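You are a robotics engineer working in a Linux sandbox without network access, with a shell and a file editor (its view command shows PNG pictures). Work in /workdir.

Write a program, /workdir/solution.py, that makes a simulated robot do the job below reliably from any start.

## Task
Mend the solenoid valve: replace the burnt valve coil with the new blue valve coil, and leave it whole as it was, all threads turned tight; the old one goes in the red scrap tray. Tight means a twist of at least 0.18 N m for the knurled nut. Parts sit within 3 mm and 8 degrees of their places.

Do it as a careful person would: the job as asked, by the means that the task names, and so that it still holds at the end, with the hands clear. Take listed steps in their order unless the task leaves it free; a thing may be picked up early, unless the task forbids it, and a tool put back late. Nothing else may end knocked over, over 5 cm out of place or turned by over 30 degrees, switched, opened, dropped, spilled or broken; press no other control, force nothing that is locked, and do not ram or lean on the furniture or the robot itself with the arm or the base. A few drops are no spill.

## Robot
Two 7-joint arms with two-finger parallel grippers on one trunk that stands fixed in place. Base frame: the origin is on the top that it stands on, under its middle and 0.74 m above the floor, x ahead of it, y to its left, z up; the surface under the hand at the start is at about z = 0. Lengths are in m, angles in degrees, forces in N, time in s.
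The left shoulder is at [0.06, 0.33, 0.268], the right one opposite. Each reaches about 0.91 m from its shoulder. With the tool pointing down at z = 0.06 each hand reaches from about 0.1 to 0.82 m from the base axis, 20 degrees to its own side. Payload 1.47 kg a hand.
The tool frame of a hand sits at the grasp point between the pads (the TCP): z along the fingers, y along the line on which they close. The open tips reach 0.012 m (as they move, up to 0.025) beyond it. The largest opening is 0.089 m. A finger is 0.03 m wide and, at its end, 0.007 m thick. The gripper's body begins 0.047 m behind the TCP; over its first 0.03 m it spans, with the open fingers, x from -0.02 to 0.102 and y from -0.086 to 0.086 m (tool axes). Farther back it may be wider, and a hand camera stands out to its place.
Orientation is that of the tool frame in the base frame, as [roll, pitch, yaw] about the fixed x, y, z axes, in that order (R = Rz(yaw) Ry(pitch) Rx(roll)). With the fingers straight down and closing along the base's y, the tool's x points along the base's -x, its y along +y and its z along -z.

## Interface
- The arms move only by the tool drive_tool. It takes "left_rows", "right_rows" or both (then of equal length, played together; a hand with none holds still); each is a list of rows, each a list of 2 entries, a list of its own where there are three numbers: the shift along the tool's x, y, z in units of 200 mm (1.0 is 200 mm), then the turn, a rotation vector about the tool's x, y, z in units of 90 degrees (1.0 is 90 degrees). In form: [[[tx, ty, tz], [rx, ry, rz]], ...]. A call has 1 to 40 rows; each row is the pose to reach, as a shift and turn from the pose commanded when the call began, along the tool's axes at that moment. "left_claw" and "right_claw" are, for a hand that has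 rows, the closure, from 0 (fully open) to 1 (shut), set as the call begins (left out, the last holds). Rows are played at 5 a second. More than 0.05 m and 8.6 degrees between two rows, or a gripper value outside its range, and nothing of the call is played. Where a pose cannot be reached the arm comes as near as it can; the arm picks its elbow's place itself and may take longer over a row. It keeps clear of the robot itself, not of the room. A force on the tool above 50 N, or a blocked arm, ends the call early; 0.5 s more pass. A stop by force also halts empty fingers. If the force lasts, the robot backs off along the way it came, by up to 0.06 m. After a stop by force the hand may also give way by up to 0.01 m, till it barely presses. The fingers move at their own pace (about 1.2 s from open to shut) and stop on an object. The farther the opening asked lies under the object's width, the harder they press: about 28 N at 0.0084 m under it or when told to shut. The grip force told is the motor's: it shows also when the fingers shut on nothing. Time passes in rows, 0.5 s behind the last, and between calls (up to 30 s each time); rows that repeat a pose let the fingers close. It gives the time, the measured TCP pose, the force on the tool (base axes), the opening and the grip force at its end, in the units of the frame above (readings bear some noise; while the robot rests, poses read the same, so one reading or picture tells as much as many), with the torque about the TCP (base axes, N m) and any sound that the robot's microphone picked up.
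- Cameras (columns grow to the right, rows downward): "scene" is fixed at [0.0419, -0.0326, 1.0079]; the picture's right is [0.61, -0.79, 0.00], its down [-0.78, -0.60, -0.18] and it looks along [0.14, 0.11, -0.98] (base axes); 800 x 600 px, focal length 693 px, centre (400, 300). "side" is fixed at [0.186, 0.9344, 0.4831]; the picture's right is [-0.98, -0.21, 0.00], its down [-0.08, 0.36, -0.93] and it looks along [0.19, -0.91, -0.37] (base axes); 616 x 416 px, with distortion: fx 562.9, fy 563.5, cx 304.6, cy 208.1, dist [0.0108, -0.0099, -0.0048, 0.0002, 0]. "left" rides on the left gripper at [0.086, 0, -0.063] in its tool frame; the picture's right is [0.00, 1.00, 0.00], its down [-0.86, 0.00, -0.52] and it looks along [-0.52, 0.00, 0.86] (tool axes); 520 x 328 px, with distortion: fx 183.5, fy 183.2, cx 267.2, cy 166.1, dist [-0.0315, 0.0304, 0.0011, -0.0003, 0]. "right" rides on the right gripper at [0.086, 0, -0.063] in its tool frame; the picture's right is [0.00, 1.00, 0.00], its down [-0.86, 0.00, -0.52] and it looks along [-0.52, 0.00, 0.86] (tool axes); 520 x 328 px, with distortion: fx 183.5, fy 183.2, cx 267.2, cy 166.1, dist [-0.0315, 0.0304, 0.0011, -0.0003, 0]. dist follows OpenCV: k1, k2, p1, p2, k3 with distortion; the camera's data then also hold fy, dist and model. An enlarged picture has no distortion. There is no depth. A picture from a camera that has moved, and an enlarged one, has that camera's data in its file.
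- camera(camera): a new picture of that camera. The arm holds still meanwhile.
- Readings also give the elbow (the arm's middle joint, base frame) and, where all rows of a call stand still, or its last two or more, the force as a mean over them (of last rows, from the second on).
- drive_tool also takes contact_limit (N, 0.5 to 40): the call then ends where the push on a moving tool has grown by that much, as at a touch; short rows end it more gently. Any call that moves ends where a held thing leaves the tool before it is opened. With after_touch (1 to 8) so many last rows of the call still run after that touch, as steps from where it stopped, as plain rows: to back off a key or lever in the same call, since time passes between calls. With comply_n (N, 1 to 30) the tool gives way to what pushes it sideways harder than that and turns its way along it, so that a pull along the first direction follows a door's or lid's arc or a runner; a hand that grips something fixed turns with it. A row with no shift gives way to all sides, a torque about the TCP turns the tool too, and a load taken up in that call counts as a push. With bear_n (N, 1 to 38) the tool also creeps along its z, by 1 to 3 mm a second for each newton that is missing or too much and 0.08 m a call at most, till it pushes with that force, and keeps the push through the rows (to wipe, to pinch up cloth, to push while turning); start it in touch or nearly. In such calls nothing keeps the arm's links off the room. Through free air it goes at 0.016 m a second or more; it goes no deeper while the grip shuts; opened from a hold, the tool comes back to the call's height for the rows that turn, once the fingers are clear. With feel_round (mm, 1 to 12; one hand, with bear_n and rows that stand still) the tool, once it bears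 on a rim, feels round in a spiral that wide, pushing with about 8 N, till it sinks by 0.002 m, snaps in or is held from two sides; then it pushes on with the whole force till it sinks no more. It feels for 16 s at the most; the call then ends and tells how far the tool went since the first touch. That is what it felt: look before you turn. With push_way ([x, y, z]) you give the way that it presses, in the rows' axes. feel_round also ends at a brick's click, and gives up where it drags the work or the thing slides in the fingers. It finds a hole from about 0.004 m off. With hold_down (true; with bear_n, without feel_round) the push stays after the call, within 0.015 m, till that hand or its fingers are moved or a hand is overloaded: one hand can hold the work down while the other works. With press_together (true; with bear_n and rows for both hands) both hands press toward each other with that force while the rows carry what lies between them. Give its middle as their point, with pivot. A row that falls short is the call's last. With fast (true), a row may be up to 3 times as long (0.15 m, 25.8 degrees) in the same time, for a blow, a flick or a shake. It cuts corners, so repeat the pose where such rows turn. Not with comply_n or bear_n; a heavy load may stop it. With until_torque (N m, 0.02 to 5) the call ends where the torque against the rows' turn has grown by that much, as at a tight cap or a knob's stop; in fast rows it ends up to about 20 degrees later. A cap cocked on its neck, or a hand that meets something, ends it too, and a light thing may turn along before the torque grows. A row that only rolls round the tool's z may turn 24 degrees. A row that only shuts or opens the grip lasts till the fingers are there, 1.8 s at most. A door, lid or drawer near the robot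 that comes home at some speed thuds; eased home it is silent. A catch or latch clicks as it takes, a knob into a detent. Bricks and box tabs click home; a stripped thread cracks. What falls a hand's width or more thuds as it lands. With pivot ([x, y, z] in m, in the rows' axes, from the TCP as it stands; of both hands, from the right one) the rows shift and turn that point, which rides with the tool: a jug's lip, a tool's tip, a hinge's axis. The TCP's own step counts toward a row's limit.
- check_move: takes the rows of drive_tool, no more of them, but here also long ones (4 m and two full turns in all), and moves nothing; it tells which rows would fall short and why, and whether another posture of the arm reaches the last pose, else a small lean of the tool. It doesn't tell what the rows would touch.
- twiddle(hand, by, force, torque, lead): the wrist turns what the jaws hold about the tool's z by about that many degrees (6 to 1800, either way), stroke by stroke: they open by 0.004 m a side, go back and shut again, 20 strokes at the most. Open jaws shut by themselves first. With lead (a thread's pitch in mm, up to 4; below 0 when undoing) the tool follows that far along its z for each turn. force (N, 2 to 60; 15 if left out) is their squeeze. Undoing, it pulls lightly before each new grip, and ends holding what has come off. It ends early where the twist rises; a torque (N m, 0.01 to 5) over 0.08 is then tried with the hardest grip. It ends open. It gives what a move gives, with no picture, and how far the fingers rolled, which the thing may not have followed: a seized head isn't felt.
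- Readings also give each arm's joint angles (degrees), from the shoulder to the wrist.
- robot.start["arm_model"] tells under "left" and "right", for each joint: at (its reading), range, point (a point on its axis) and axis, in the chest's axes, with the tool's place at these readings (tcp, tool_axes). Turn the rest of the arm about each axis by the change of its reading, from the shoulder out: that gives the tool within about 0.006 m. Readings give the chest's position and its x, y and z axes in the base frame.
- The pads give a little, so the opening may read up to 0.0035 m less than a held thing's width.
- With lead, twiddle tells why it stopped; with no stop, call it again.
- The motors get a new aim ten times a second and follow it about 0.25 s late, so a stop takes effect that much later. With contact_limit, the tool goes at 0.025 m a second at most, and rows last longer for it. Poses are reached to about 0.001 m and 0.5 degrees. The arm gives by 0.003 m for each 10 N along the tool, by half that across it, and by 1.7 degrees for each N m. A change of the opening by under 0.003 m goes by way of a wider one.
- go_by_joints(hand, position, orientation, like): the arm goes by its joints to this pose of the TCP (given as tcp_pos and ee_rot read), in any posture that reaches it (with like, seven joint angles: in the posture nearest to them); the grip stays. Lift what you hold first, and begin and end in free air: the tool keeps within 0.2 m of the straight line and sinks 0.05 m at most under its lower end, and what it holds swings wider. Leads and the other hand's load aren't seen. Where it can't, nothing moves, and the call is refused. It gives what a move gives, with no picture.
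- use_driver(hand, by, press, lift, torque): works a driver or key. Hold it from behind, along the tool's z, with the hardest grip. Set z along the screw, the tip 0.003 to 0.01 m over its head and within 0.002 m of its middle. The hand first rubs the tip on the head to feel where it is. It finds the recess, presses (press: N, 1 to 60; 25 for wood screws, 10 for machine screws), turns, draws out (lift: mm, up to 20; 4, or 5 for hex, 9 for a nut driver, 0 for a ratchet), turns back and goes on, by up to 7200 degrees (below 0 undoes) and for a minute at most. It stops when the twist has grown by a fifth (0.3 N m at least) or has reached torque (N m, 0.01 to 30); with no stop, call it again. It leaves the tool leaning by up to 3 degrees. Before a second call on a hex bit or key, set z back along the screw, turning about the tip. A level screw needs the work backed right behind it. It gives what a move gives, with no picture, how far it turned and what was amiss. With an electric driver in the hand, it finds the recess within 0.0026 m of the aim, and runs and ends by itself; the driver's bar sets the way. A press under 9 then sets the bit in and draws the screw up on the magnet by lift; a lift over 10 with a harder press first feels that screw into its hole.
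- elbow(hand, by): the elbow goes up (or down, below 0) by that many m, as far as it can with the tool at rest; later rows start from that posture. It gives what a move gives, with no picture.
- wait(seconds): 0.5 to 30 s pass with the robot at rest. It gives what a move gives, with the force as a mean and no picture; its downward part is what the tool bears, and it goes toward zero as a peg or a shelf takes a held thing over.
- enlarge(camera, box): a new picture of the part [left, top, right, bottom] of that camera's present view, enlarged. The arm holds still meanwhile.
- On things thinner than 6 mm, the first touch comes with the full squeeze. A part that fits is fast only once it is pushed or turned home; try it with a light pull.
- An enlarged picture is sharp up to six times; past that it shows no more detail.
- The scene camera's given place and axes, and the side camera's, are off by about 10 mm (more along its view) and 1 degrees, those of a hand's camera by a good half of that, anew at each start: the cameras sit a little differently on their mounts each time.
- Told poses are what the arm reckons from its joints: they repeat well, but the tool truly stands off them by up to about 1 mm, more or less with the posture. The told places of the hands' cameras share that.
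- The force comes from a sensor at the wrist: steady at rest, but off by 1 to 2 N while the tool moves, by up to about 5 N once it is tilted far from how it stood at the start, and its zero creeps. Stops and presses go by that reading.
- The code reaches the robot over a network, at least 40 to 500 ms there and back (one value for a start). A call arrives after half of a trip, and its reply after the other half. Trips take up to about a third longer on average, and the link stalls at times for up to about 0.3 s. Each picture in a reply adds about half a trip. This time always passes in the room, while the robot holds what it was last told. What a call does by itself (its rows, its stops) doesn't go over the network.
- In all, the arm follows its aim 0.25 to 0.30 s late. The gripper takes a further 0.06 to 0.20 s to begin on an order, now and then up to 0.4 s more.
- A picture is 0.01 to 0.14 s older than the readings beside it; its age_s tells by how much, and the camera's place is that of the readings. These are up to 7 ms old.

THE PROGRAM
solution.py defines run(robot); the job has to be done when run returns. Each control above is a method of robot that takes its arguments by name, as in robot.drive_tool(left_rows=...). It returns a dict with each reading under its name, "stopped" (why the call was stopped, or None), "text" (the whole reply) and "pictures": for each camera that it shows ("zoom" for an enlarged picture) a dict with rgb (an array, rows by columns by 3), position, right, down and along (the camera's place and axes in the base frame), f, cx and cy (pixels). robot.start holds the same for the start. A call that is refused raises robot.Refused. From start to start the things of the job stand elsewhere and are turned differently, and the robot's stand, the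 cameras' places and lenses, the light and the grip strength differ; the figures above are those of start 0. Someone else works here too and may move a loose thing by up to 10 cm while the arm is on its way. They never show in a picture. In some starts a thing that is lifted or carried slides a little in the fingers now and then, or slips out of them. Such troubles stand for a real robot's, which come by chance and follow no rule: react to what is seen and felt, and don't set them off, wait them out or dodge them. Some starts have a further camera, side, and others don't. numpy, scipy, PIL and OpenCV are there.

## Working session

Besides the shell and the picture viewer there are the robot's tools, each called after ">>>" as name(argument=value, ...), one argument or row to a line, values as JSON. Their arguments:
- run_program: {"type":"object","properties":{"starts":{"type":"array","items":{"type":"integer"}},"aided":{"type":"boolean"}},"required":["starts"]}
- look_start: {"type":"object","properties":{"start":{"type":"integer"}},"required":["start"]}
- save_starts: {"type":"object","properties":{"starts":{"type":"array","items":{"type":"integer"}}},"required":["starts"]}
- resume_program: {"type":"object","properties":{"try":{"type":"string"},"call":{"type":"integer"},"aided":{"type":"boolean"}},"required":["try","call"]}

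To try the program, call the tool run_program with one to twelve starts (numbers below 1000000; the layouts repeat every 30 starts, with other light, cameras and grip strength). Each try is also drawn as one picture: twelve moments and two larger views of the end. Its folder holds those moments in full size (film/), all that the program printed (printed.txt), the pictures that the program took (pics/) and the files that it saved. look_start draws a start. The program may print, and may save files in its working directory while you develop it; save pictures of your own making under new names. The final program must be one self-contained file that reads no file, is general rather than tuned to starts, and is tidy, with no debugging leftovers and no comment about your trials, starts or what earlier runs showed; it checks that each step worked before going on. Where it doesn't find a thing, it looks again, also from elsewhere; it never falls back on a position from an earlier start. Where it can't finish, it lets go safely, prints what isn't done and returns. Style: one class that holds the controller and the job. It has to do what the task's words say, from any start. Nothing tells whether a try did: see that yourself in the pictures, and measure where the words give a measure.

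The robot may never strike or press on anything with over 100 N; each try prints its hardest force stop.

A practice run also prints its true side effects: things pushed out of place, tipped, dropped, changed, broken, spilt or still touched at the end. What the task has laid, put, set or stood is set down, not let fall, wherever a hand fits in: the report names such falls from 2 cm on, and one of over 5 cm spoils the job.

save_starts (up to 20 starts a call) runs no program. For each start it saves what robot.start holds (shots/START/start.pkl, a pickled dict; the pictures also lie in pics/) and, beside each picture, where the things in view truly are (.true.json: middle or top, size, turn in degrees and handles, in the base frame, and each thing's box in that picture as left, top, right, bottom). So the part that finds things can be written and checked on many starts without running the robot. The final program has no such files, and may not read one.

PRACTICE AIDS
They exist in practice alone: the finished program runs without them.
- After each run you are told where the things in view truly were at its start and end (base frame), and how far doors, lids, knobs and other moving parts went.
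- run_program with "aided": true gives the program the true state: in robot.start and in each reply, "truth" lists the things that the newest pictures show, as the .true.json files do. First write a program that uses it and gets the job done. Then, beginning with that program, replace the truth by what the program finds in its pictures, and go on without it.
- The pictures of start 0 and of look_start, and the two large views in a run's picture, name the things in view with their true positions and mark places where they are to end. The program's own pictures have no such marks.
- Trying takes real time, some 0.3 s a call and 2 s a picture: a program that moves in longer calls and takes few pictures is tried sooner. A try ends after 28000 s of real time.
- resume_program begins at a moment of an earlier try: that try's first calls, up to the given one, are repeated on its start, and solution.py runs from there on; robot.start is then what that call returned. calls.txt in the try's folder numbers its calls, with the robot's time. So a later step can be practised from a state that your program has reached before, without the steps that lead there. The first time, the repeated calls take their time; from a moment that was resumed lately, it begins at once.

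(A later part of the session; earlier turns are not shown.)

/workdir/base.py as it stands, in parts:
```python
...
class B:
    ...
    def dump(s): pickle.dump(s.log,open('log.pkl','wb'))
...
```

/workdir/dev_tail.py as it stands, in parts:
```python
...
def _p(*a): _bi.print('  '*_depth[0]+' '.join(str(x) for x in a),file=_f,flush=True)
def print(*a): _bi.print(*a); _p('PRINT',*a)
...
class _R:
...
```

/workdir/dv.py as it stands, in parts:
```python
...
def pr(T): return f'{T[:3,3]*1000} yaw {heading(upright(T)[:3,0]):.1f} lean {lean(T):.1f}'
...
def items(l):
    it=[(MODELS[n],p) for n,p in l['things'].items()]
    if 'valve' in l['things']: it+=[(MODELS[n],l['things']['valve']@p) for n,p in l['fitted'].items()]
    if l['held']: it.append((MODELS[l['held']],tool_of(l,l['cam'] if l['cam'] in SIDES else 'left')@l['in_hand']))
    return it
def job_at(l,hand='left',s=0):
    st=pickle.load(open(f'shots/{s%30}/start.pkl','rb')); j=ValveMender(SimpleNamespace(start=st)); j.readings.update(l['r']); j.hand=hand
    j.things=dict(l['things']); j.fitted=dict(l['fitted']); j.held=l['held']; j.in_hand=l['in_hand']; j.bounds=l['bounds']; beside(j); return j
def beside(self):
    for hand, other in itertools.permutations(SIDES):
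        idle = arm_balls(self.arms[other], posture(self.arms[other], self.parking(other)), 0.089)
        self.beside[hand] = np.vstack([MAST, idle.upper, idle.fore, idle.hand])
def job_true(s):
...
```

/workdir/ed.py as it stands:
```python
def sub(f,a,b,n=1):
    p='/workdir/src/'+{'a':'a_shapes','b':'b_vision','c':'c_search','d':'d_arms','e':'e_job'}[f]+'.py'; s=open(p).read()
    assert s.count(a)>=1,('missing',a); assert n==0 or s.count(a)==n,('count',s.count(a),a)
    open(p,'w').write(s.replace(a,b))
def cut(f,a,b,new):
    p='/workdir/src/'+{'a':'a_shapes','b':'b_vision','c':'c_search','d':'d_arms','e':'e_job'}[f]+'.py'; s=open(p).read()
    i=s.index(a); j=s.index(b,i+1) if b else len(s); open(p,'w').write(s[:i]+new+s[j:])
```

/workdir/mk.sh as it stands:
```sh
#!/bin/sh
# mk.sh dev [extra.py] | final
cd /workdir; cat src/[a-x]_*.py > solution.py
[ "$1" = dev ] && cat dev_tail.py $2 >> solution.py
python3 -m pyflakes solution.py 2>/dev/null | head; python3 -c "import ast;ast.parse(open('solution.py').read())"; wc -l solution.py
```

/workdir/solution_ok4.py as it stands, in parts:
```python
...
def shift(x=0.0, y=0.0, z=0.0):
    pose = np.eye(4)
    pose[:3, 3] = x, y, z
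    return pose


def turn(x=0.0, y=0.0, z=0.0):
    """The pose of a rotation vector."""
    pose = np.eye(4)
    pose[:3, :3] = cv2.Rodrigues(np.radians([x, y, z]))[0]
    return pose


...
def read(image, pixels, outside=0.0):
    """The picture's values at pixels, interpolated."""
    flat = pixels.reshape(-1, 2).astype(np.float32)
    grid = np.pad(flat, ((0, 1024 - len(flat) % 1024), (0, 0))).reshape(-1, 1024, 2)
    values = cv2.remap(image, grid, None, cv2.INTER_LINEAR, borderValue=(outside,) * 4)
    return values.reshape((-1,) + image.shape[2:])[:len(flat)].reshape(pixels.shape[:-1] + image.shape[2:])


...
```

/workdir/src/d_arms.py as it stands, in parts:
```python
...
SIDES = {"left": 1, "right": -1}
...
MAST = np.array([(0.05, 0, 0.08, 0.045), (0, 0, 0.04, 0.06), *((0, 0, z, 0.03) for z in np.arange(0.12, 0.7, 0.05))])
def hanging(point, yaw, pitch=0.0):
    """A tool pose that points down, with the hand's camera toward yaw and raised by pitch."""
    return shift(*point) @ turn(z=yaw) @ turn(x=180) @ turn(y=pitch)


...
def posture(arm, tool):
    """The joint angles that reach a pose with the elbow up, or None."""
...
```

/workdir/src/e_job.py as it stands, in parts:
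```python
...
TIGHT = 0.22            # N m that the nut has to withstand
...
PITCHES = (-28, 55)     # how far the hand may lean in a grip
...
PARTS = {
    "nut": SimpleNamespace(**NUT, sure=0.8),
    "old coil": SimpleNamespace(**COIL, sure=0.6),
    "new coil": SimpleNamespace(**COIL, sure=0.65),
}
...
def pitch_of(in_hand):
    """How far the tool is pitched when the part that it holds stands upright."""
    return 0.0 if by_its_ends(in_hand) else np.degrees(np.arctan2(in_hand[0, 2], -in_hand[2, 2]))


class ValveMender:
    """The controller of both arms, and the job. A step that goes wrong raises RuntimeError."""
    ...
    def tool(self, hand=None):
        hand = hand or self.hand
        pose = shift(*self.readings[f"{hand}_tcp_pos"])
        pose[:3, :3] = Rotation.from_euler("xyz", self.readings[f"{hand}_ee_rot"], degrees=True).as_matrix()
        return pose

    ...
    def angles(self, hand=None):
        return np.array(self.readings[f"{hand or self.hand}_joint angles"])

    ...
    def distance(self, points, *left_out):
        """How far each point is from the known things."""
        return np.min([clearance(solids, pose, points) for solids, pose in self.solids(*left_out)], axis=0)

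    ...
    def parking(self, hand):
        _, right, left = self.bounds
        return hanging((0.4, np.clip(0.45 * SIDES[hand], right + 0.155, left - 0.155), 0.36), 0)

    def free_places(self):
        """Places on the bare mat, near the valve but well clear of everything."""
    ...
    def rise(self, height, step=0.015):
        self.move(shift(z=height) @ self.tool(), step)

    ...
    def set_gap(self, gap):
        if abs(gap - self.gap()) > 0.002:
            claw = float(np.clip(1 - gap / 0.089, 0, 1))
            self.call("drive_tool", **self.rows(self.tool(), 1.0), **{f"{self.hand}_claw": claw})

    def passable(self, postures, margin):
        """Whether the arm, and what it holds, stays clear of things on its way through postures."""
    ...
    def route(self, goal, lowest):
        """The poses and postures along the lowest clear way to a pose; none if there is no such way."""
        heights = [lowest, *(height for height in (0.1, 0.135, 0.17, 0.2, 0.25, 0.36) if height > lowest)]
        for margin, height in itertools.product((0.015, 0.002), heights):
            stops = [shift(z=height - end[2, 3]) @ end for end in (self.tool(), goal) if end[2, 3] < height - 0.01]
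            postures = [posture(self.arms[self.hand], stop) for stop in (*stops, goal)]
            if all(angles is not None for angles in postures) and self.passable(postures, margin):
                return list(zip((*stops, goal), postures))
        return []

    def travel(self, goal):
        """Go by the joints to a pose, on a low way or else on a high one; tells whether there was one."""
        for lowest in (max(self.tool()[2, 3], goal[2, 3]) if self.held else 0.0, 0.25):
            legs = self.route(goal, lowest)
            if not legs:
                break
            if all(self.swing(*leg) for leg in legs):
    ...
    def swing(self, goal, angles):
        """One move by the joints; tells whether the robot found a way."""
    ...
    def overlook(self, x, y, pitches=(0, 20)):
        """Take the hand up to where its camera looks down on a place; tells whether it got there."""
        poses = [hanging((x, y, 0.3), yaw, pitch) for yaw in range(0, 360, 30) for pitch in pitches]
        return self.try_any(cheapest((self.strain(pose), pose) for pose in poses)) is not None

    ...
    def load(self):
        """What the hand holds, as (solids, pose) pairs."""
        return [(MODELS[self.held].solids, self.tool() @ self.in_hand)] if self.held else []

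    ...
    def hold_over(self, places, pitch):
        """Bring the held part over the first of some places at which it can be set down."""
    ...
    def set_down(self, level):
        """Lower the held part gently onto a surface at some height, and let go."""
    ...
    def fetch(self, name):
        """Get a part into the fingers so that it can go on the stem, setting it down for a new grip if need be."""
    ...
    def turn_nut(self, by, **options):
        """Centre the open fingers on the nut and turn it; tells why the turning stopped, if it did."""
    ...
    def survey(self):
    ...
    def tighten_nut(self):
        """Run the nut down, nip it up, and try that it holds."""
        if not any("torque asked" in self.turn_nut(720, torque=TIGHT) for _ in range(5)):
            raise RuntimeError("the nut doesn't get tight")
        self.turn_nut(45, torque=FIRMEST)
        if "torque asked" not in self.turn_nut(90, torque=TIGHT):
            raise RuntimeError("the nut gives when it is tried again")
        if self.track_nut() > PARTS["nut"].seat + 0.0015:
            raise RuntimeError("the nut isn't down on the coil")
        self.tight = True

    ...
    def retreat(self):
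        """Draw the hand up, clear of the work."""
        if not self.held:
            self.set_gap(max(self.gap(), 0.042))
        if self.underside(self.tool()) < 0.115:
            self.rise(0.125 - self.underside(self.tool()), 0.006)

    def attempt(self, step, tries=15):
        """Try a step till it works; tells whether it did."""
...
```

```bash
cd /workdir && sed -n '195,215p' runs/037_start2019/calls.txt | tr '\n' ';'; python3 - <<'E'
import pickle,base64
st=pickle.load(open('shots/9/start.pkl','rb')); d={k:st[k] for k in('arm_model','chest position')}; d['pictures']=dict.fromkeys(('scene','right','left','side'))
open('e8.py','w').write(f'''
import base64 as _b64
_S=_pk.loads(_b64.b64decode({base64.b64encode(pickle.dumps(d))!r}))
def run(robot):
    R=_R(robot); R.start={{**robot.start,**_S}}; R.job=j=ValveMender(R); j.fitted={{'new coil':shift(z=.069)}}
    try:
        j.rise(0.15); j.set_gap(0.089)
        for j.hand,y in (('left',.45),('right',.06)):
            g=hanging((0.3,y,.33),180,25); q=np.array({ {h:st[h+'_joint angles'] for h in('left','right')}!r}[j.hand]); j.swing(g,q)
        j.survey(); j.things.pop('new coil'); j.fallen=True; j.tray_home=j.things['tray']; j.things['old coil']=shift(.222,-.054,.023); j.things['nut']=shift(.3,.08,.0075)
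        if j.things['valve'][1,0]>0: j.things['valve']=j.things['valve']@turn(z=180)
        print('OK',all(j.attempt(getattr(j,s),6) for s in ('fit_nut','straighten_tray','clear_hands')))
    except Exception: _p(_tb.format_exc()); _bi.print('CRASH',_tb.format_exc()[-300:])
    _pk.dump(_log,open('log.pkl','wb'))
''')
E
./mk.sh dev e8.py
```

```text
195 505.8 s camera;196 506.0 s camera;197 506.1 s camera;198 506.3 s camera;199 508.6 s go_by_joints;200 508.7 s enlarge;201 514.0 s go_by_joints;202 514.1 s enlarge;203 520.7 s go_by_joints;204 520.8 s enlarge;205 528.1 s go_by_joints;206 528.2 s enlarge;207 539.2 s go_by_joints;208 539.3 s enlarge;209 541.0 s go_by_joints;210 544.9 s go_by_joints;211 545.8 s go_by_joints;212 545.9 s enlarge;213 551.9 s go_by_joints;214 552.0 s enlarge;215 559.3 s go_by_joints;1808 solution.py
```

>>> resume_program(
  try="037_start2019",
  call=205,
)

```text
start 2019: the program ran to its end; ended at 1079 s after 225 calls; force stops 0; side effects: none; picture: runs/040_start2019/film.png
truly, at the start (base frame, m): solenoid valve middle [0.244, 0.196, 0.049], turned -107.0 degrees; blue valve coil middle [0.209, 0.403, 0.029], turned -175.0 degrees; knurled nut middle [0.244, 0.196, 0.095], turned -107.0 degrees; burnt valve coil middle [0.24, 0.197, 0.069], turned -107.0 degrees; red scrap tray top [0.225, -0.053, 0.004], turned 107.0 degrees; valve leaflet middle [0.508, 0.246, 0.133], turned -92.0 degrees; spares board middle [0.267, 0.387, 0.005], turned -66.0 degrees; red scrap tray middle [0.225, -0.053, 0.015], turned -73.0 degrees
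truly, at the end (base frame, m): solenoid valve middle [0.243, 0.198, 0.049], turned -108.0 degrees; blue valve coil middle [0.24, 0.199, 0.069], turned -107.0 degrees; knurled nut middle [0.243, 0.198, 0.095], turned 49.0 degrees; burnt valve coil middle [0.22, -0.057, 0.023], turned -120.0 degrees; red scrap tray top [0.225, -0.054, 0.004], turned 107.0 degrees; valve leaflet middle [0.508, 0.246, 0.133], turned -92.0 degrees; spares board middle [0.267, 0.387, 0.005], turned -66.0 degrees
fit_nut: the nut gives when it is tried again
OK True
```

```bash
cd /workdir; grep -n "inspect\|part_places\|overlook \|= find\|twidd\|PRINT\|choose_hand\|= survey\|leant\|= track_nut" runs/040_start2019/out.txt | sed 's/  */ /g' | cut -c1-330
```

```text
29: ~ part_places new coil ([223.8 202.2 20. ],[242.5 165.8 20. ],[243.1 89.1 20. ]) 
30: = survey None [ 0.69 -0.48 0.83]{'leaflet': '<514.7 242.3 0.0 y-93.2 l0.0>', 'board': '<270.5 383.6 0.0 y113.7 l0.0>', 'valve': '<241.1 203.2 0.0 y72.8 l0.0>', 'tray': '<220.6 -63.1 0.0 y16.2 l0.0>', 'new coil': '<223.8 202.2 20.0 y0.0 l0.0>'}
35: choose_hand (0.3,0.08,0.05) (0.2411,0.2032,0.12)
39: overlook 0.2411 0.2032
41: = overlook True 
63: = choose_hand None left
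65: inspect nut [300. 80. 7.5]
74: ~ part_places nut () 
75: overlook 0.3 0.08 (0,20)
77: = overlook True 
82: ~ part_places nut ([132.4 -81.6 15. ],[ 475.7 -121.9 15. ],[ 533.2 -111.5 15. ],..12) 
83: inspect nut [132.4 -81.6 15. ]
92: ~ part_places nut ([-6.2 33.3 15. ]) 
93: inspect nut [ 475.7 -121.9 15. ]
102: ~ part_places nut ([ 522.5 -114.9 15. ],[ 674.5 -154.8 15. ],[36.1 33.1 15. ],..4) 
103: inspect nut [ 522.5 -114.9 15. ]
111: = inspect <520.6 -118.0 7.7 y-152.2 l1.0v> 
112: = find <520.6 -118.0 7.7 y-152.2 l1.0v> 
150: choose_hand (0.3393,0.1398,0.05) (0.2427,0.1967,0.12)
152: = choose_hand None left
155: inspect nut [339.3 139.8 6.8]
167: = inspect <335.3 134.2 14.3 y163.2 l91.2> 
168: = find <335.3 134.2 14.3 y163.2 l91.2> 
208: choose_hand (0.3402,0.1376,0.05) (0.2427,0.1967,0.12)
210: = choose_hand None left
213: inspect nut [340.2 137.6 14.3]
222: = inspect <339.1 137.6 7.7 y59.6 l0.5> 
223: = find <339.1 137.6 7.7 y59.6 l0.5> 
291: = track_nut 0.1021 
305: = track_nut 0.102 
309: > twidd l {'by': 720, 'lead': 1.0, 'torque': 0.22} t843 <243.5 196.0 121.2 y-168.0 l0.5v> F [-0.2, 0.7, -0.1] Tz 0.0 g42.0 q [61, -48, -28, 171, -25, 57, -112] fingers rolled: 720.0 strokes: 5
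325: = track_nut 0.1003 
339: = track_nut 0.1 
343: > twidd l {'by': 720, 'lead': 1.0, 'torque': 0.22} t895 <243.3 196.7 118.7 y-168.2 l0.7v> F [-0.2, 0.3, 0.0] Tz 0.01 g42.0 q [61, -50, -30, 172, -27, 56, -112] fingers rolled: 720.0 strokes: 5
359: = track_nut 0.09816 
373: = track_nut 0.09824 
377: > twidd l {'by': 720, 'lead': 1.0, 'torque': 0.22} t946 <242.7 197.1 115.5 y-168.0 l0.5v> F [-0.2, 0.2, -0.4] Tz 0.01 g41.6 q [61, -48, -30, 171, -26, 56, -112] fingers rolled: 720.0 strokes: 5
393: = track_nut 0.09612 
407: = track_nut 0.09607 
411: > twidd l {'by': 720, 'lead': 1.0, 'torque': 0.22} t969 <242.5 197.6 116.8 y-5.3 l0.2v> F [-0.3, 0.3, -0.1] Tz 0.02 g41.6 q [37, -44, -2, 173, -1, 52, 32] STOP the twist at the wrist rose to the torque asked for fingers rolled: 2.0 strokes: 2
427: = track_nut 0.0961 
441: = track_nut 0.0961 
445: > twidd l {'by': 45, 'lead': 1.0, 'torque': 0.33} t990 <243.9 197.2 115.7 y-6.9 l0.2v> F [-0.3, -0.2, -0.2] Tz 0.01 g41.6 q [38, -44, -2, 172, -2, 52, 30] STOP the twist at the wrist rose to the torque asked for fingers rolled: 15.0 strokes: 2
461: = track_nut 0.09614 
475: = track_nut 0.09605 
479: > twidd l {'by': 90, 'lead': 1.0, 'torque': 0.22} t1005 <243.1 197.6 115.5 y-77.4 l0.2v> F [-0.2, 0.3, -0.2] Tz 0.01 g41.6 q [44, -44, -10, 172, -9, 52, -35] fingers rolled: 90.0 strokes: 2
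481: PRINT fit_nut: the nut gives when it is tried again
500: = track_nut 0.09606 
514: = track_nut 0.09603 
518: > twidd l {'by': 720, 'lead': 1.0, 'torque': 0.22} t1027 <242.5 197.5 115.3 y10.2 l0.1v> F [-0.3, 0.0, -0.2] Tz 0.02 g41.6 q [35, -44, 2, 173, 2, 51, 45] STOP the twist at the wrist rose to the torque asked for fingers rolled: 1.0 strokes: 2
534: = track_nut 0.09617 
548: = track_nut 0.09605 
552: > twidd l {'by': 45, 'lead': 1.0, 'torque': 0.33} t1041 <243.3 197.6 116.3 y-33.0 l0.2v> F [-0.1, 0.3, -0.2] Tz 0.01 g41.6 q [37, -44, -2, 172, -2, 52, 4] fingers rolled: 45.0 strokes: 1
568: = track_nut 0.09616 
582: = track_nut 0.09608 
586: > twidd l {'by': 90, 'lead': 1.0, 'torque': 0.22} t1061 <243.0 197.8 116.3 y10.1 l0.2v> F [-0.4, 0.2, 0.1] Tz 0.01 g41.6 q [35, -45, 2, 173, 1, 52, 45] STOP the twist at the wrist rose to the torque asked for fingers rolled: 1.0 strokes: 2
598: = track_nut 0.096 
616: choose_hand (0.2206,-0.06308,0.07)
618: = choose_hand None left
620: overlook 0.2206 -0.06308
622: = overlook True 
643:PRINT OK True
```

```bash
cd /workdir && grep twiddle runs/040_start2019/calls.txt | tail -7; cat runs/0[23]*/out.txt | grep "twidd.*by': \(45\|90\)," | sed "s/.*by': \([0-9]*\).*\] \(STOP\)\?.*rolled: \([0-9.]*\).*/\1 \2 \3/" | sort | uniq -c | tr '\n' ';'; cat > solution.py <<'E'
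def run(robot):
    def tr():
        T={t['name']:t for t in robot.camera(camera='left')['truth'] if 'centre' in t}
        return [(T[n]['centre'],T[n]['yaw']) for n in ('solenoid valve','knurled nut') if n in T]
    print(tr())
    for f in (15,25,35):
        for tq in (.22,.33):
            out=[]
            for k in range(5):
                r=robot.twiddle(hand='left',by=(45,90,60,75,30)[k],lead=1.0,torque=tq,force=f)
                out.append(((r['stopped'] or '')[-16:],r.get('fingers rolled')))
            print(f,tq,out,tr())
E
```

```text
363 946.4 s twiddle
372 969.1 s twiddle
381 989.5 s twiddle
390 1005.2 s twiddle
400 1027.3 s twiddle
409 1041.1 s twiddle
418 1060.7 s twiddle
      1 45  33.0;     11 45  45.0;      7 45 STOP 1.0;      1 45 STOP 11.0;      3 45 STOP 15.0;      1 45 STOP 20.0;      1 45 STOP 23.0;      1 45 STOP 24.0;      1 45 STOP 28.0;      1 45 STOP 31.0;      2 45 STOP 32.0;      1 45 STOP 33.0;      1 90  42.0;      3 90 STOP 0.0;     23 90 STOP 1.0;      1 90 STOP 14.0;      1 90 STOP 17.0;      1 90 STOP 21.0;      1 90 STOP 8.0;
```

>>> resume_program(
  try="040_start2019",
  call=418,
  aided=true,
)

```text
start 2019: the program ran to its end; ended at 1510 s after 37 calls; force stops 0; side effects: none; picture: runs/041_start2019/film.png
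truly, at the start (base frame, m): solenoid valve middle [0.244, 0.196, 0.049], turned -107.0 degrees; blue valve coil middle [0.209, 0.403, 0.029], turned -175.0 degrees; knurled nut middle [0.244, 0.196, 0.095], turned -107.0 degrees; burnt valve coil middle [0.24, 0.197, 0.069], turned -107.0 degrees; red scrap tray top [0.225, -0.053, 0.004], turned 107.0 degrees; valve leaflet middle [0.508, 0.246, 0.133], turned -92.0 degrees; spares board middle [0.267, 0.387, 0.005], turned -66.0 degrees; red scrap tray middle [0.225, -0.053, 0.015], turned -73.0 degrees
truly, at the end (base frame, m): solenoid valve middle [0.231, 0.217, 0.049], turned 172.0 degrees; blue valve coil middle [0.231, 0.22, 0.069], turned 173.0 degrees; knurled nut middle [0.231, 0.217, 0.095], turned -16.0 degrees; burnt valve coil middle [0.22, -0.057, 0.023], turned -120.0 degrees; red scrap tray top [0.225, -0.054, 0.004], turned 107.0 degrees; spares board middle [0.267, 0.387, 0.005], turned -66.0 degrees; valve leaflet middle [0.508, 0.246, 0.133], turned -92.0 degrees; red scrap tray middle [0.225, -0.054, 0.015], turned -73.0 degrees
[([0.243, 0.198, 0.049], -107.0), ([0.243, 0.198, 0.095], 73.0)]
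15 0.22 [('', 45.0), ('torque asked for', 1.0), ('torque asked for', 0.0), ('torque asked for', 0.0), ('torque asked for', 0.0)] [([0.243, 0.198, 0.049], -107.0), ([0.243, 0.198, 0.095], 72.0)]
15 0.33 [('', 45.0), ('', 90.0), ('torque asked for', 1.0), ('', 75.0), ('', 30.0)] [([0.241, 0.202, 0.049], -126.0), ([0.241, 0.202, 0.095], 51.0)]
25 0.22 [('torque asked for', 1.0), ('torque asked for', 1.0), ('torque asked for', 1.0), ('torque asked for', 57.0), ('torque asked for', 0.0)] [([0.239, 0.205, 0.049], -141.0), ([0.239, 0.205, 0.095], 35.0)]
25 0.33 [('', 45.0), ('torque asked for', 1.0), ('torque asked for', 1.0), ('', 75.0), ('torque asked for', 1.0)] [([0.236, 0.21, 0.049], -154.0), ([0.236, 0.21, 0.095], 21.0)]
35 0.22 [('', 45.0), ('torque asked for', 6.0), ('torque asked for', 1.0), ('torque asked for', 0.0), ('', 30.0)] [([0.234, 0.211, 0.049], -166.0), ([0.234, 0.211, 0.095], 8.0)]
35 0.33 [('', 45.0), ('torque asked for', 44.0), ('', 60.0), ('torque asked for', 1.0), ('', 30.0)] [([0.231, 0.217, 0.049], 172.0), ([0.231, 0.217, 0.095], -16.0)]
```

```bash
cd /workdir && ./mk.sh final
```

```text
1720 solution.py
```

```bash
cd /workdir && python3 - <<'E'
from ed import *
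sub('e','''        if "torque asked" not in self.turn_nut(90, torque=TIGHT):''','''        if not any("torque asked" in self.turn_nut(90, torque=TIGHT) for _ in range(3)):''')
E
cat > e9.py <<'E'
def _main(j):
    rng=np.random.default_rng(int(abs(j.tool()[0,3])*1e4))
    def hide():
        name=j.held; v=j.things['valve'][:3,3]; wrong=j.free_places()[0]; b=j.bounds
        P=np.c_[rng.uniform(0.1,b[0]-0.1,400),rng.uniform(b[1]+0.1,b[2]-0.1,400),np.zeros(400)]
        d=np.linalg.norm(P-v,axis=1); P=P[(d>0.22)&(d<0.5)&(j.distance(P)>0.03)&(np.linalg.norm(P-wrong,axis=1)>0.15)]
        for p in P[:30]:
            try: j.hold_over([p],np.clip(pitch_of(j.in_hand),*PITCHES)); break
            except RuntimeError as e:
                if not j.held: return
        j.set_down(0.0); print('HID',name,j.things[name][:2,3]); j.retreat(); j.overlook(*np.clip(wrong[:2],[.28,-1],[.36,1])); j.things[name]=shift(*wrong[:2],PARTS[name].half)
        j.tray_home=j.things['tray']; j.fallen=True
    def hide_nut(): j.fetch('nut'); hide()
    def hide_coil(): j.fetch('new coil'); hide()
    print('OK',all(j.attempt(s,6) for s in(j.survey,j.take_nut_off,j.scrap_old_coil,hide_nut,hide_coil,j.fit_new_coil,j.fit_nut,j.straighten_tray,j.clear_hands)))
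E
./mk.sh dev e9.py
```

```text
1809 solution.py
```

>>> run_program(
  starts=[3001,3002,3003,3007,3009,3016,3019,3026],
  aided=true,
)

```text
start 3001: the simulator could not run this start; take another

start 3002: the program ran to its end; ended at 1192 s after 439 calls; force stops 0; side effects: none; picture: runs/042_start3002/film.png
truly, at the start (base frame, m): solenoid valve middle [0.191, 0.162, 0.049], turned -101.0 degrees; blue valve coil middle [0.221, 0.331, 0.024], turned 13.0 degrees; knurled nut middle [0.191, 0.162, 0.095], turned -101.0 degrees; burnt valve coil middle [0.188, 0.163, 0.069], turned -101.0 degrees; red scrap tray top [0.175, -0.06, 0.004], turned 76.0 degrees; valve leaflet middle [0.463, 0.313, 0.133], turned -84.0 degrees; red scrap tray middle [0.175, -0.06, 0.015], turned -104.0 degrees; spares board middle [0.195, 0.392, 0.005], turned -80.0 degrees
truly, at the end (base frame, m): solenoid valve middle [0.191, 0.162, 0.049], turned -101.0 degrees; blue valve coil middle [0.188, 0.163, 0.069], turned -100.0 degrees; knurled nut middle [0.191, 0.162, 0.095], turned 128.0 degrees; burnt valve coil middle [0.171, -0.058, 0.023], turned -120.0 degrees; red scrap tray top [0.175, -0.06, 0.004], turned 76.0 degrees; red scrap tray middle [0.175, -0.06, 0.015], turned -104.0 degrees; valve leaflet middle [0.463, 0.313, 0.133], turned -84.0 degrees; spares board middle [0.195, 0.392, 0.005], turned -80.0 degrees
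HID nut [ 0.18 -0.23]
hide_nut: a move fell short: out of reach
hide_nut: a move fell short: out of reach
hide_nut: the nut isn't to be seen
HID nut [ 0.4  -0.28]
HID new coil [0.44 0.03]
clear_hands: there is no way to where the hand is needed
clear_hands: there is no way to where the hand is needed
clear_hands: there is no way to where the hand is needed
clear_hands: there is no way to where the hand is needed
clear_hands: there is no way to where the hand is needed
clear_hands: there is no way to where the hand is needed
OK False

start 3003: the program ran to its end; ended at 1072 s after 395 calls; force stops 0; side effects: none; picture: runs/042_start3003/film.png
truly, at the start (base frame, m): solenoid valve middle [0.389, 0.174, 0.049], turned -82.0 degrees; blue valve coil middle [0.385, 0.451, 0.019], turned 75.0 degrees; knurled nut middle [0.389, 0.174, 0.095], turned -82.0 degrees; burnt valve coil middle [0.385, 0.173, 0.069], turned -82.0 degrees; red scrap tray top [0.344, -0.053, 0.004], turned 111.0 degrees; red scrap tray middle [0.344, -0.053, 0.015], turned -69.0 degrees; valve leaflet middle [0.588, 0.204, 0.133], turned -86.0 degrees; spares board middle [0.302, 0.423, 0.005], turned -99.0 degrees
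truly, at the end (base frame, m): solenoid valve middle [0.388, 0.174, 0.049], turned -82.0 degrees; blue valve coil middle [0.385, 0.173, 0.069], turned -82.0 degrees; knurled nut middle [0.388, 0.174, 0.095], turned -167.0 degrees; burnt valve coil middle [0.339, -0.053, 0.023], turned -94.0 degrees; red scrap tray top [0.344, -0.053, 0.004], turned 111.0 degrees; spares board middle [0.302, 0.423, 0.005], turned -99.0 degrees; valve leaflet middle [0.588, 0.204, 0.133], turned -86.0 degrees
take_nut_off: the nut isn't in the fingers
HID nut [0.43 0.49]
fit_nut: the nut isn't in the fingers
OK True

start 3007: the program ran to its end; ended at 881 s after 310 calls; force stops 0; side effects: none; picture: runs/042_start3007/film.png
truly, at the start (base frame, m): solenoid valve middle [0.24, 0.194, 0.049], turned -117.0 degrees; blue valve coil middle [0.359, 0.441, 0.024], turned 152.0 degrees; knurled nut middle [0.24, 0.194, 0.095], turned -117.0 degrees; burnt valve coil middle [0.236, 0.196, 0.069], turned -117.0 degrees; red scrap tray top [0.259, -0.017, 0.004], turned 121.0 degrees; valve leaflet middle [0.558, 0.312, 0.133], turned -76.0 degrees; spares board middle [0.307, 0.379, 0.005], turned -88.0 degrees; red scrap tray middle [0.259, -0.017, 0.015], turned -59.0 degrees
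truly, at the end (base frame, m): solenoid valve middle [0.24, 0.194, 0.049], turned -119.0 degrees; blue valve coil middle [0.236, 0.196, 0.069], turned -119.0 degrees; knurled nut middle [0.24, 0.194, 0.095], turned -104.0 degrees; burnt valve coil middle [0.254, -0.014, 0.023], turned -121.0 degrees; red scrap tray top [0.259, -0.017, 0.004], turned 121.0 degrees; valve leaflet middle [0.558, 0.312, 0.133], turned -76.0 degrees; spares board middle [0.307, 0.379, 0.005], turned -88.0 degrees
HID nut [ 0.53 -0.13]
HID new coil [ 0.43 -0.18]
fit_nut: the nut has moved
OK True

start 3009: the program ran to its end; ended at 865 s after 315 calls; force stops 0; side effects: none; picture: runs/042_start3009/film.png
truly, at the start (base frame, m): solenoid valve middle [0.244, 0.196, 0.049], turned -107.0 degrees; blue valve coil middle [0.209, 0.403, 0.029], turned -175.0 degrees; knurled nut middle [0.244, 0.196, 0.095], turned -107.0 degrees; burnt valve coil middle [0.24, 0.197, 0.069], turned -107.0 degrees; red scrap tray top [0.225, -0.054, 0.004], turned 107.0 degrees; valve leaflet middle [0.508, 0.246, 0.133], turned -92.0 degrees; red scrap tray middle [0.225, -0.054, 0.015], turned -73.0 degrees; spares board middle [0.267, 0.387, 0.005], turned -66.0 degrees
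truly, at the end (base frame, m): solenoid valve middle [0.243, 0.197, 0.049], turned -108.0 degrees; blue valve coil middle [0.24, 0.198, 0.069], turned -108.0 degrees; knurled nut middle [0.243, 0.197, 0.095], turned 69.0 degrees; burnt valve coil middle [0.22, -0.051, 0.023], turned -120.0 degrees; red scrap tray top [0.225, -0.054, 0.004], turned 107.0 degrees; valve leaflet middle [0.508, 0.246, 0.133], turned -92.0 degrees; spares board middle [0.267, 0.387, 0.005], turned -66.0 degrees
HID nut [0.36 0.51]
HID new coil [0.22 0.67]
OK True

start 3016: the program ran to its end; ended at 956 s after 368 calls; force stops 0; side effects: none; picture: runs/042_start3016/film.png
truly, at the start (base frame, m): solenoid valve middle [0.263, 0.195, 0.049], turned -89.0 degrees; blue valve coil middle [0.234, 0.476, 0.019], turned 142.0 degrees; knurled nut middle [0.263, 0.195, 0.095], turned -89.0 degrees; burnt valve coil middle [0.26, 0.195, 0.069], turned -89.0 degrees; red scrap tray top [0.232, -0.045, 0.004], turned 97.0 degrees; valve leaflet middle [0.51, 0.32, 0.133], turned -84.0 degrees; red scrap tray middle [0.232, -0.045, 0.015], turned -83.0 degrees; spares board middle [0.257, 0.357, 0.005], turned -115.0 degrees
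truly, at the end (base frame, m): solenoid valve middle [0.263, 0.195, 0.049], turned -89.0 degrees; blue valve coil middle [0.259, 0.195, 0.069], turned -89.0 degrees; knurled nut middle [0.263, 0.195, 0.095], turned 145.0 degrees; burnt valve coil middle [0.228, -0.045, 0.023], turned -90.0 degrees; red scrap tray top [0.232, -0.045, 0.004], turned 97.0 degrees; valve leaflet middle [0.51, 0.32, 0.133], turned -84.0 degrees; spares board middle [0.257, 0.357, 0.005], turned -115.0 degrees
HID nut [ 0.42 -0.27]
hide_nut: a move fell short: out of reach
hide_nut: a move fell short: out of reach
HID nut [ 0.59 -0.02]
HID new coil [0.24 0.62]
OK True

start 3019: the program ran to its end; ended at 817 s after 311 calls; force stops 0; side effects: none; picture: runs/042_start3019/film.png
truly, at the start (base frame, m): solenoid valve middle [0.283, 0.164, 0.049], turned -121.0 degrees; blue valve coil middle [0.371, 0.367, 0.019], turned -59.0 degrees; knurled nut middle [0.283, 0.164, 0.095], turned -121.0 degrees; burnt valve coil middle [0.279, 0.166, 0.069], turned -121.0 degrees; valve leaflet middle [0.554, 0.086, 0.133], turned -83.0 degrees; spares board middle [0.322, 0.426, 0.005], turned -117.0 degrees; red scrap tray middle [0.255, -0.024, 0.015], turned -95.0 degrees
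truly, at the end (base frame, m): solenoid valve middle [0.282, 0.165, 0.049], turned -121.0 degrees; blue valve coil middle [0.278, 0.167, 0.069], turned -121.0 degrees; knurled nut middle [0.282, 0.165, 0.095], turned 68.0 degrees; burnt valve coil middle [0.25, -0.027, 0.023], turned -120.0 degrees; red scrap tray top [0.255, -0.024, 0.004], turned 85.0 degrees; spares board middle [0.322, 0.426, 0.005], turned -117.0 degrees
HID nut [ 0.42 -0.19]
HID new coil [ 0.47 -0.19]
OK True

start 3026: the program ran to its end; ended at 1111 s after 413 calls; force stops 0; side effects: none; picture: runs/042_start3026/film.png
truly, at the start (base frame, m): solenoid valve middle [0.174, -0.199, 0.049], turned -30.0 degrees; blue valve coil middle [0.307, 0.13, 0.024], turned 71.0 degrees; knurled nut middle [0.174, -0.199, 0.095], turned -30.0 degrees; burnt valve coil middle [0.173, -0.202, 0.069], turned -30.0 degrees; red scrap tray top [0.357, -0.4, 0.004], turned 86.0 degrees; red scrap tray middle [0.357, -0.4, 0.015], turned -94.0 degrees; valve leaflet middle [0.595, -0.217, 0.133], turned -91.0 degrees; spares board middle [0.334, 0.059, 0.005], turned -94.0 degrees
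truly, at the end (base frame, m): solenoid valve middle [0.174, -0.199, 0.049], turned -30.0 degrees; blue valve coil middle [0.173, -0.202, 0.069], turned -30.0 degrees; knurled nut middle [0.174, -0.199, 0.095], turned -98.0 degrees; burnt valve coil middle [0.358, -0.409, 0.023], turned -32.0 degrees; red scrap tray top [0.357, -0.4, 0.004], turned 86.0 degrees; red scrap tray middle [0.357, -0.4, 0.015], turned -94.0 degrees; valve leaflet middle [0.595, -0.217, 0.133], turned -91.0 degrees
HID nut [ 0.45 -0.56]
HID new coil [0.47 0.19]
fit_new_coil: there is no way to where the hand is needed
fit_new_coil: the new coil isn't in the fingers
fit_new_coil: the new coil isn't in the fingers
fit_new_coil: there is no way to where the hand is needed
OK True
```

```bash
cd /workdir && ./mk.sh final; grep -c "inspect [no]" runs/042*/out.txt; grep -h "leant" runs/042*/out.txt | cut -c1-250
```

```text
1720 solution.py
runs/042_start3002/out.txt:24
runs/042_start3003/out.txt:12
runs/042_start3007/out.txt:8
runs/042_start3009/out.txt:7
runs/042_start3016/out.txt:11
runs/042_start3019/out.txt:7
runs/042_start3026/out.txt:13
```

```bash
cd /workdir && grep -n "= survey" runs/042_start3002/out.txt | cut -c1-60; grep -n "^ *> \|PRINT\|REFUSED\|= choose_hand\|^ *park" runs/042_start3002/out.txt | sed 's/  */ /g; s/ F \[[^]]*\] Tz [-0-9.]*//' | tail -42 | head -26 | cut -c1-200; echo; for r in 3002 3016; do grep -n "^ *> \|PRINT\|REFUSED\|= choose_hand" runs/042_start$r/out.txt | sed 's/  */ /g; s/ F \[[^]]*\] Tz [-0-9.]*//' | grep -m1 -B6 -A8 "fell short" | cut -c1-200; echo; done; grep -n "^ *> \|PRINT\|REFUSED\|= choose_hand\|hold_over\|= find" runs/042_start3026/out.txt | sed 's/  */ /g; s/ F \[[^]]*\] Tz [-0-9.]*//' | grep -B7 -A4 "PRINT.*no way" | cut -c1-170
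```

```text
28:   = survey None [ 0.64 -0.48  0.84]{'leaflet': '<463.2 3
981: > drive r {'contact_limit': 6.0} t1052 <192.2 162.1 117.5 y63.7 l0.5v> g41.5
983: > twidd r {'by': 720, 'lead': 1.0, 'torque': 0.22} t1105 <191.5 162.0 116.1 y63.6 l0.9v> g41.5 q [52, 16, 24, 118, -8, 47, 17] fingers rolled: 720.0 strokes: 6
987: > drive r t1107 <191.9 162.1 151.0 y63.6 l0.9v> g41.5
988: > go_by r t1108 <191.8 162.2 150.6 y63.5 l0.2v> g41.5 q [73, 12, 2, 115, 0, 53, 12]
1001: > drive r {'contact_limit': 6.0} t1111 <192.0 162.5 115.5 y63.5 l0.4v> g41.5
1015: > drive r {'contact_limit': 6.0} t1112 <191.3 161.8 116.9 y63.5 l0.2v> g41.5
1017: > twidd r {'by': 720, 'lead': 1.0, 'torque': 0.22} t1126 <191.0 162.0 116.7 y48.2 l0.2v> g41.5 q [74, 15, 2, 117, 0, 48, 27] STOP the twist at the wrist rose to the torque asked for fingers roll
1021: > drive r t1128 <191.2 161.5 149.5 y48.2 l0.2v> g41.5
1022: > go_by r t1129 <192.2 161.5 150.5 y63.7 l0.2v> g41.5 q [71, 12, 4, 115, -1, 53, 12]
1035: > drive r {'contact_limit': 6.0} t1132 <192.2 162.5 115.5 y63.6 l0.4v> g41.5
1049: > drive r {'contact_limit': 6.0} t1133 <191.3 162.9 117.1 y63.6 l0.2v> g41.5
1051: > twidd r {'by': 45, 'lead': 1.0, 'torque': 0.33} t1146 <191.8 162.8 116.8 y46.1 l0.1v> g42.3 q [73, 15, 2, 117, -1, 48, 30] STOP the twist at the wrist rose to the torque asked for fingers roll
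1055: > drive r t1148 <191.7 162.8 149.5 y46.1 l0.1v> g42.3
1056: > go_by r t1150 <192.0 162.8 150.2 y63.7 l0.1v> g42.3 q [70, 12, 5, 115, -2, 53, 12]
1069: > drive r {'contact_limit': 6.0} t1153 <192.0 161.2 116.2 y63.5 l0.1v> g42.3
1083: > drive r {'contact_limit': 6.0} t1154 <191.0 162.3 116.2 y63.5 l0.1v> g42.3
1085: > twidd r {'by': 90, 'lead': 1.0, 'torque': 0.22} t1166 <191.5 162.8 116.0 y63.6 l0.1v> g42.0 q [70, 15, 6, 117, -2, 47, 13] STOP the twist at the wrist rose to the torque asked for fingers roll
1099: > drive r t1169 <191.4 162.5 150.3 y63.6 l0.3v> g42.0
1101: > drive r {'right_claw': 0.0} t1171 <191.4 162.6 150.2 y63.6 l0.2v> g88.7
1102: > go_by r t1174 <191.7 162.2 140.1 y94.5 l0.2v> g88.7 q [72, 13, 3, 116, -1, 51, -19]
1116: park
1117: = choose_hand None right
1120: > go_by r t1180 <174.8 -60.4 299.9 y-90.0 l19.9v> g88.7 q [69, -20, 3, 124, -5, 95, 162]
1131: park
1133: PRINT clear_hands: there is no way to where the hand is needed
1134: > wait r {'seconds': 1.0} t1183 <174.8 -60.3 299.9 y-89.9 l19.9v> g88.7 q [69, -20, 3, 124, -5, 95, 162]

336: > drive l {'contact_limit': 3.0} t346 <173.6 -234.7 27.6 y179.8 l1.0v> g28.1 STOP stopped in row 17 (left hand): the force on the tool changed by as much as was asked; the commanded pose now l
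337: > drive l {'contact_limit': 3.0} t347 <173.6 -234.6 27.6 y180.0 l1.0v> g28.1 STOP stopped in row 3 (left hand): the force on the tool changed by as much as was asked; the commanded pose now li
340: > drive l {'left_claw': 0.5} t348 <173.6 -234.6 27.6 y180.0 l1.0v> g43.5
341: > drive l t350 <174.4 -234.3 68.4 y-180.0 l1.0v> g43.5
342: PRINT HID nut [ 0.18 -0.23]
344: > drive l t352 <174.1 -234.3 119.5 y180.0 l1.0v> g43.5
345: PRINT hide_nut: a move fell short: out of reach
346: > wait l {'seconds': 1.0} t354 <174.1 -234.3 119.3 y180.0 l1.0v> g43.5 q [74, 27, 5, 100, -2, 54, -100]
348: > drive l t355 <174.1 -234.3 119.4 y180.0 l1.0v> g43.5
349: PRINT hide_nut: a move fell short: out of reach
354: = choose_hand None left
356: > drive l {'left_claw': 0.0} t357 <174.2 -234.3 119.3 y180.0 l1.0v> g88.7
365: > go_by l t369 <280.0 -85.2 299.7 y-179.9 l29.8v> g88.7 q [46, 13, 4, 90, 22, 96, -130]
373: > go_by l t376 <209.4 -266.8 104.5 y19.9 l0.1v> g88.7 q [77, 35, -1, 89, 1, 56, 95]
375: > go_by l t378 <184.0 -213.0 86.2 y80.1 l20.3v> g88.7 q [79, 19, -2, 124, 26, 20, 134]

334: > drive l {'contact_limit': 3.0} t343 <423.1 -267.6 28.4 y-59.9 l0.5v> g28.0 STOP stopped in row 17 (left hand): the force on the tool changed by as much as was asked; the commanded pose now l
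335: > drive l {'contact_limit': 3.0} t344 <423.4 -268.0 28.4 y-59.9 l0.5v> g28.0 STOP stopped in row 3 (left hand): the force on the tool changed by as much as was asked; the commanded pose now li
338: > drive l {'left_claw': 0.51} t345 <423.3 -268.0 28.3 y-59.9 l0.5v> g43.5
339: > drive l t347 <422.2 -267.7 64.4 y-59.9 l0.6v> g43.5
340: PRINT HID nut [ 0.42 -0.27]
342: > drive l t348 <422.3 -267.6 64.0 y-59.9 l0.5v> g43.5
343: PRINT hide_nut: a move fell short: out of reach
344: > wait l {'seconds': 1.0} t349 <422.3 -267.6 64.1 y-59.9 l0.5v> g43.5 q [58, 58, 3, 56, -2, 66, 0]
346: > drive l t350 <422.3 -267.6 64.1 y-59.9 l0.5v> g43.5
347: PRINT hide_nut: a move fell short: out of reach
352: = choose_hand None left
354: > drive l {'left_claw': 0.0} t352 <422.4 -267.6 64.0 y-59.9 l0.5v> g88.8
356: > go_by l t356 <475.0 -223.2 79.2 y40.3 l20.1v> g88.8 q [47, 56, -1, 58, 22, 68, 78]
358: > go_by l t361 <424.1 -265.8 106.6 y-119.9 l25.1v> g88.8 q [50, 46, 3, 75, 27, 52, -83]
360: > go_by l t364 <370.8 -222.9 78.8 y140.1 l20.0v> g88.8 q [61, 32, 1, 106, -19, 25, -143]

430: = find <471.9 189.4 19.1 y0.2 l0.1> 
434: > go_by r t451 <467.8 203.9 80.3 y105.2 l13.8v> g88.8 q [56, 62, 1, 45, -12, 82, -46]
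435: > drive r {'right_claw': 0.42} t453 <467.6 204.2 80.2 y105.4 l13.9v> g52.0
441: > drive r {'contact_limit': 6.0} t456 <471.8 192.0 32.1 y104.9 l13.9v> g52.0
443: > drive r {'right_claw': 1.0} t458 <471.7 192.2 32.3 y104.9 l13.9v> g40.0
446: > drive r t459 <471.2 192.4 56.8 y104.9 l13.9v> g40.0
452: hold_over_stem
454: PRINT fit_new_coil: there is no way to where the hand is needed
455: > wait r {'seconds': 1.0} t463 <471.4 192.4 56.7 y104.9 l13.9v> g40.0 q [55, 61, 2, 51, -12, 77, -46]
457: > drive r t468 <470.1 192.7 115.8 y104.9 l14.0v> g0.0 STOP stopped in row 12 (right hand): the held thing left the tool; the commanded pose is now the measured one
458: PRINT fit_new_coil: the new coil isn't in the fingers
464: = choose_hand None right
--
548: = find <381.1 293.3 19.2 y-159.2 l0.2> 
552: > go_by r t588 <393.9 275.8 77.7 y125.8 l19.8v> g88.8 q [55, 48, 2, 74, 21, 53, -82]
553: > drive r {'right_claw': 0.42} t589 <393.9 276.0 78.0 y125.8 l19.8v> g52.0
559: > drive r {'contact_limit': 6.0} t592 <383.1 289.7 31.6 y125.8 l20.3v> g52.0
561: > drive r {'right_claw': 1.0} t594 <383.4 289.5 31.9 y125.8 l20.3v> g40.0
564: > drive r t596 <383.2 289.6 56.5 y125.7 l20.2v> g40.0
570: hold_over_stem
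572: PRINT fit_new_coil: there is no way to where the hand is needed
573: > wait r {'seconds': 1.0} t601 <383.1 289.7 56.2 y125.8 l20.2v> g40.0 q [55, 52, 4, 72, 21, 50, -81]
575: > drive r t605 <383.5 289.1 156.9 y125.8 l20.2v> g40.0
579: hold_over ([ 300. -118.8 0. ],[ 320. -238.8 0. ],[ 320. -138.8 0. ],..6) 20.2
580: > go_by r t608 <299.8 -123.2 157.2 y90.1 l20.2v> g40.0 q [33, -33, -1, 163, 25, 42, -76]
```

```bash
cd /workdir && python3 - <<'E'
from ed import *
sub('e','''        """The poses and postures along the lowest clear way to a pose; none if there is no such way."""
        heights = [lowest, *(height for height in (0.1, 0.135, 0.17, 0.2, 0.25, 0.36) if height > lowest)]
        for margin, height in itertools.product((0.015, 0.002), heights):
            stops = [shift(z=height - end[2, 3]) @ end for end in (self.tool(), goal) if end[2, 3] < height - 0.01]
            postures = [posture(self.arms[self.hand], stop) for stop in (*stops, goal)]
            if all(angles is not None for angles in postures) and self.passable(postures, margin):
                return list(zip((*stops, goal), postures))
        return []
''','''        """The poses and postures along the lowest clear way to a pose; none if there is no such way.

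        Where the folded arm's elbow has no room to swing round, the way leads through a pose well ahead.
        """
        heights = [lowest, *(height for height in (0.1, 0.135, 0.17, 0.2, 0.25, 0.36) if height > lowest)]
        ahead = hanging((0.42, 0.1 * SIDES[self.hand], 0.36), 0)
        for margin, detour, height in itertools.product((0.015, 0.002), ([], [ahead]), heights):
            up, over = ([shift(z=height - end[2, 3]) @ end] if end[2, 3] < height - 0.01 else []
                        for end in (self.tool(), goal))
            stops = [*up, *detour, *over, goal]
            postures = [posture(self.arms[self.hand], stop) for stop in stops]
            if all(angles is not None for angles in postures) and self.passable(postures, margin):
                return list(zip(stops, postures))
        return []
''')
sub('e','np.vstack([MAST, idle.upper, idle.fore, idle.hand])','np.vstack([MAST, idle.upper, idle.fore, idle.hand, idle.fingers])')
E
sed -i 's/idle.fore, idle.hand\])/idle.fore, idle.hand, idle.fingers])/' dv.py; ./mk.sh final; awk 'length>120' solution.py
cat > t40.py <<'E'
from dv import *
from collections import Counter
# every logged pose: is there a way to the parking pose and back, with the tightest bounds that could be measured?
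C=Counter(); seen=set()
for f in sorted(glob.glob('runs/*/log.pkl'))[::-1]:
    r=f.split('/')[1]; s=int(r.split('start')[1])%30
    if int(r[:3])<14 or 'survey' not in open(f[:-7]+'out.txt').read(300) or (s in seen and int(r[:3])!=42): continue
    seen.add(s); L=pickle.load(open(f,'rb')); b=L[-1]['bounds']
    if int(r[:3])<40: b=(b[0],min(b[1]+.03,-.485),max(b[2]-.03,.485))
    b=(b[0]-.02,min(b[1]+.03,-.485),max(b[2]-.03,.485))
    k=next(i for i,l in enumerate(L) if 'tray' in l['things'])
    for i,h in [(0,'left'),(0,'right')]+[(i,L[i]['cam']) for i in range(len(L)-1,k,-12) if L[i]['cam'] in SIDES]:
        j=job_at(L[max(i,k)],h,s); j.readings.update(L[i]['r']); j.bounds=b; beside(j)
        legs=j.route(j.parking(h),0.0); C[(i==0,h,len(legs))]+=1
        if not legs: print(r,i,h,pr(j.tool()),j.angles(),j.held)
print(sorted(C.items()),len(seen))
E
time python3 t40.py
```

```text
1726 solution.py
[((False, 'left', 1), 224), ((False, 'left', 2), 34), ((False, 'right', 1), 26), ((False, 'right', 2), 8), ((True, 'left', 1), 29), ((True, 'right', 1), 29)] 29
real	0m21.429s
user	0m18.005s
sys	0m2.071s
```

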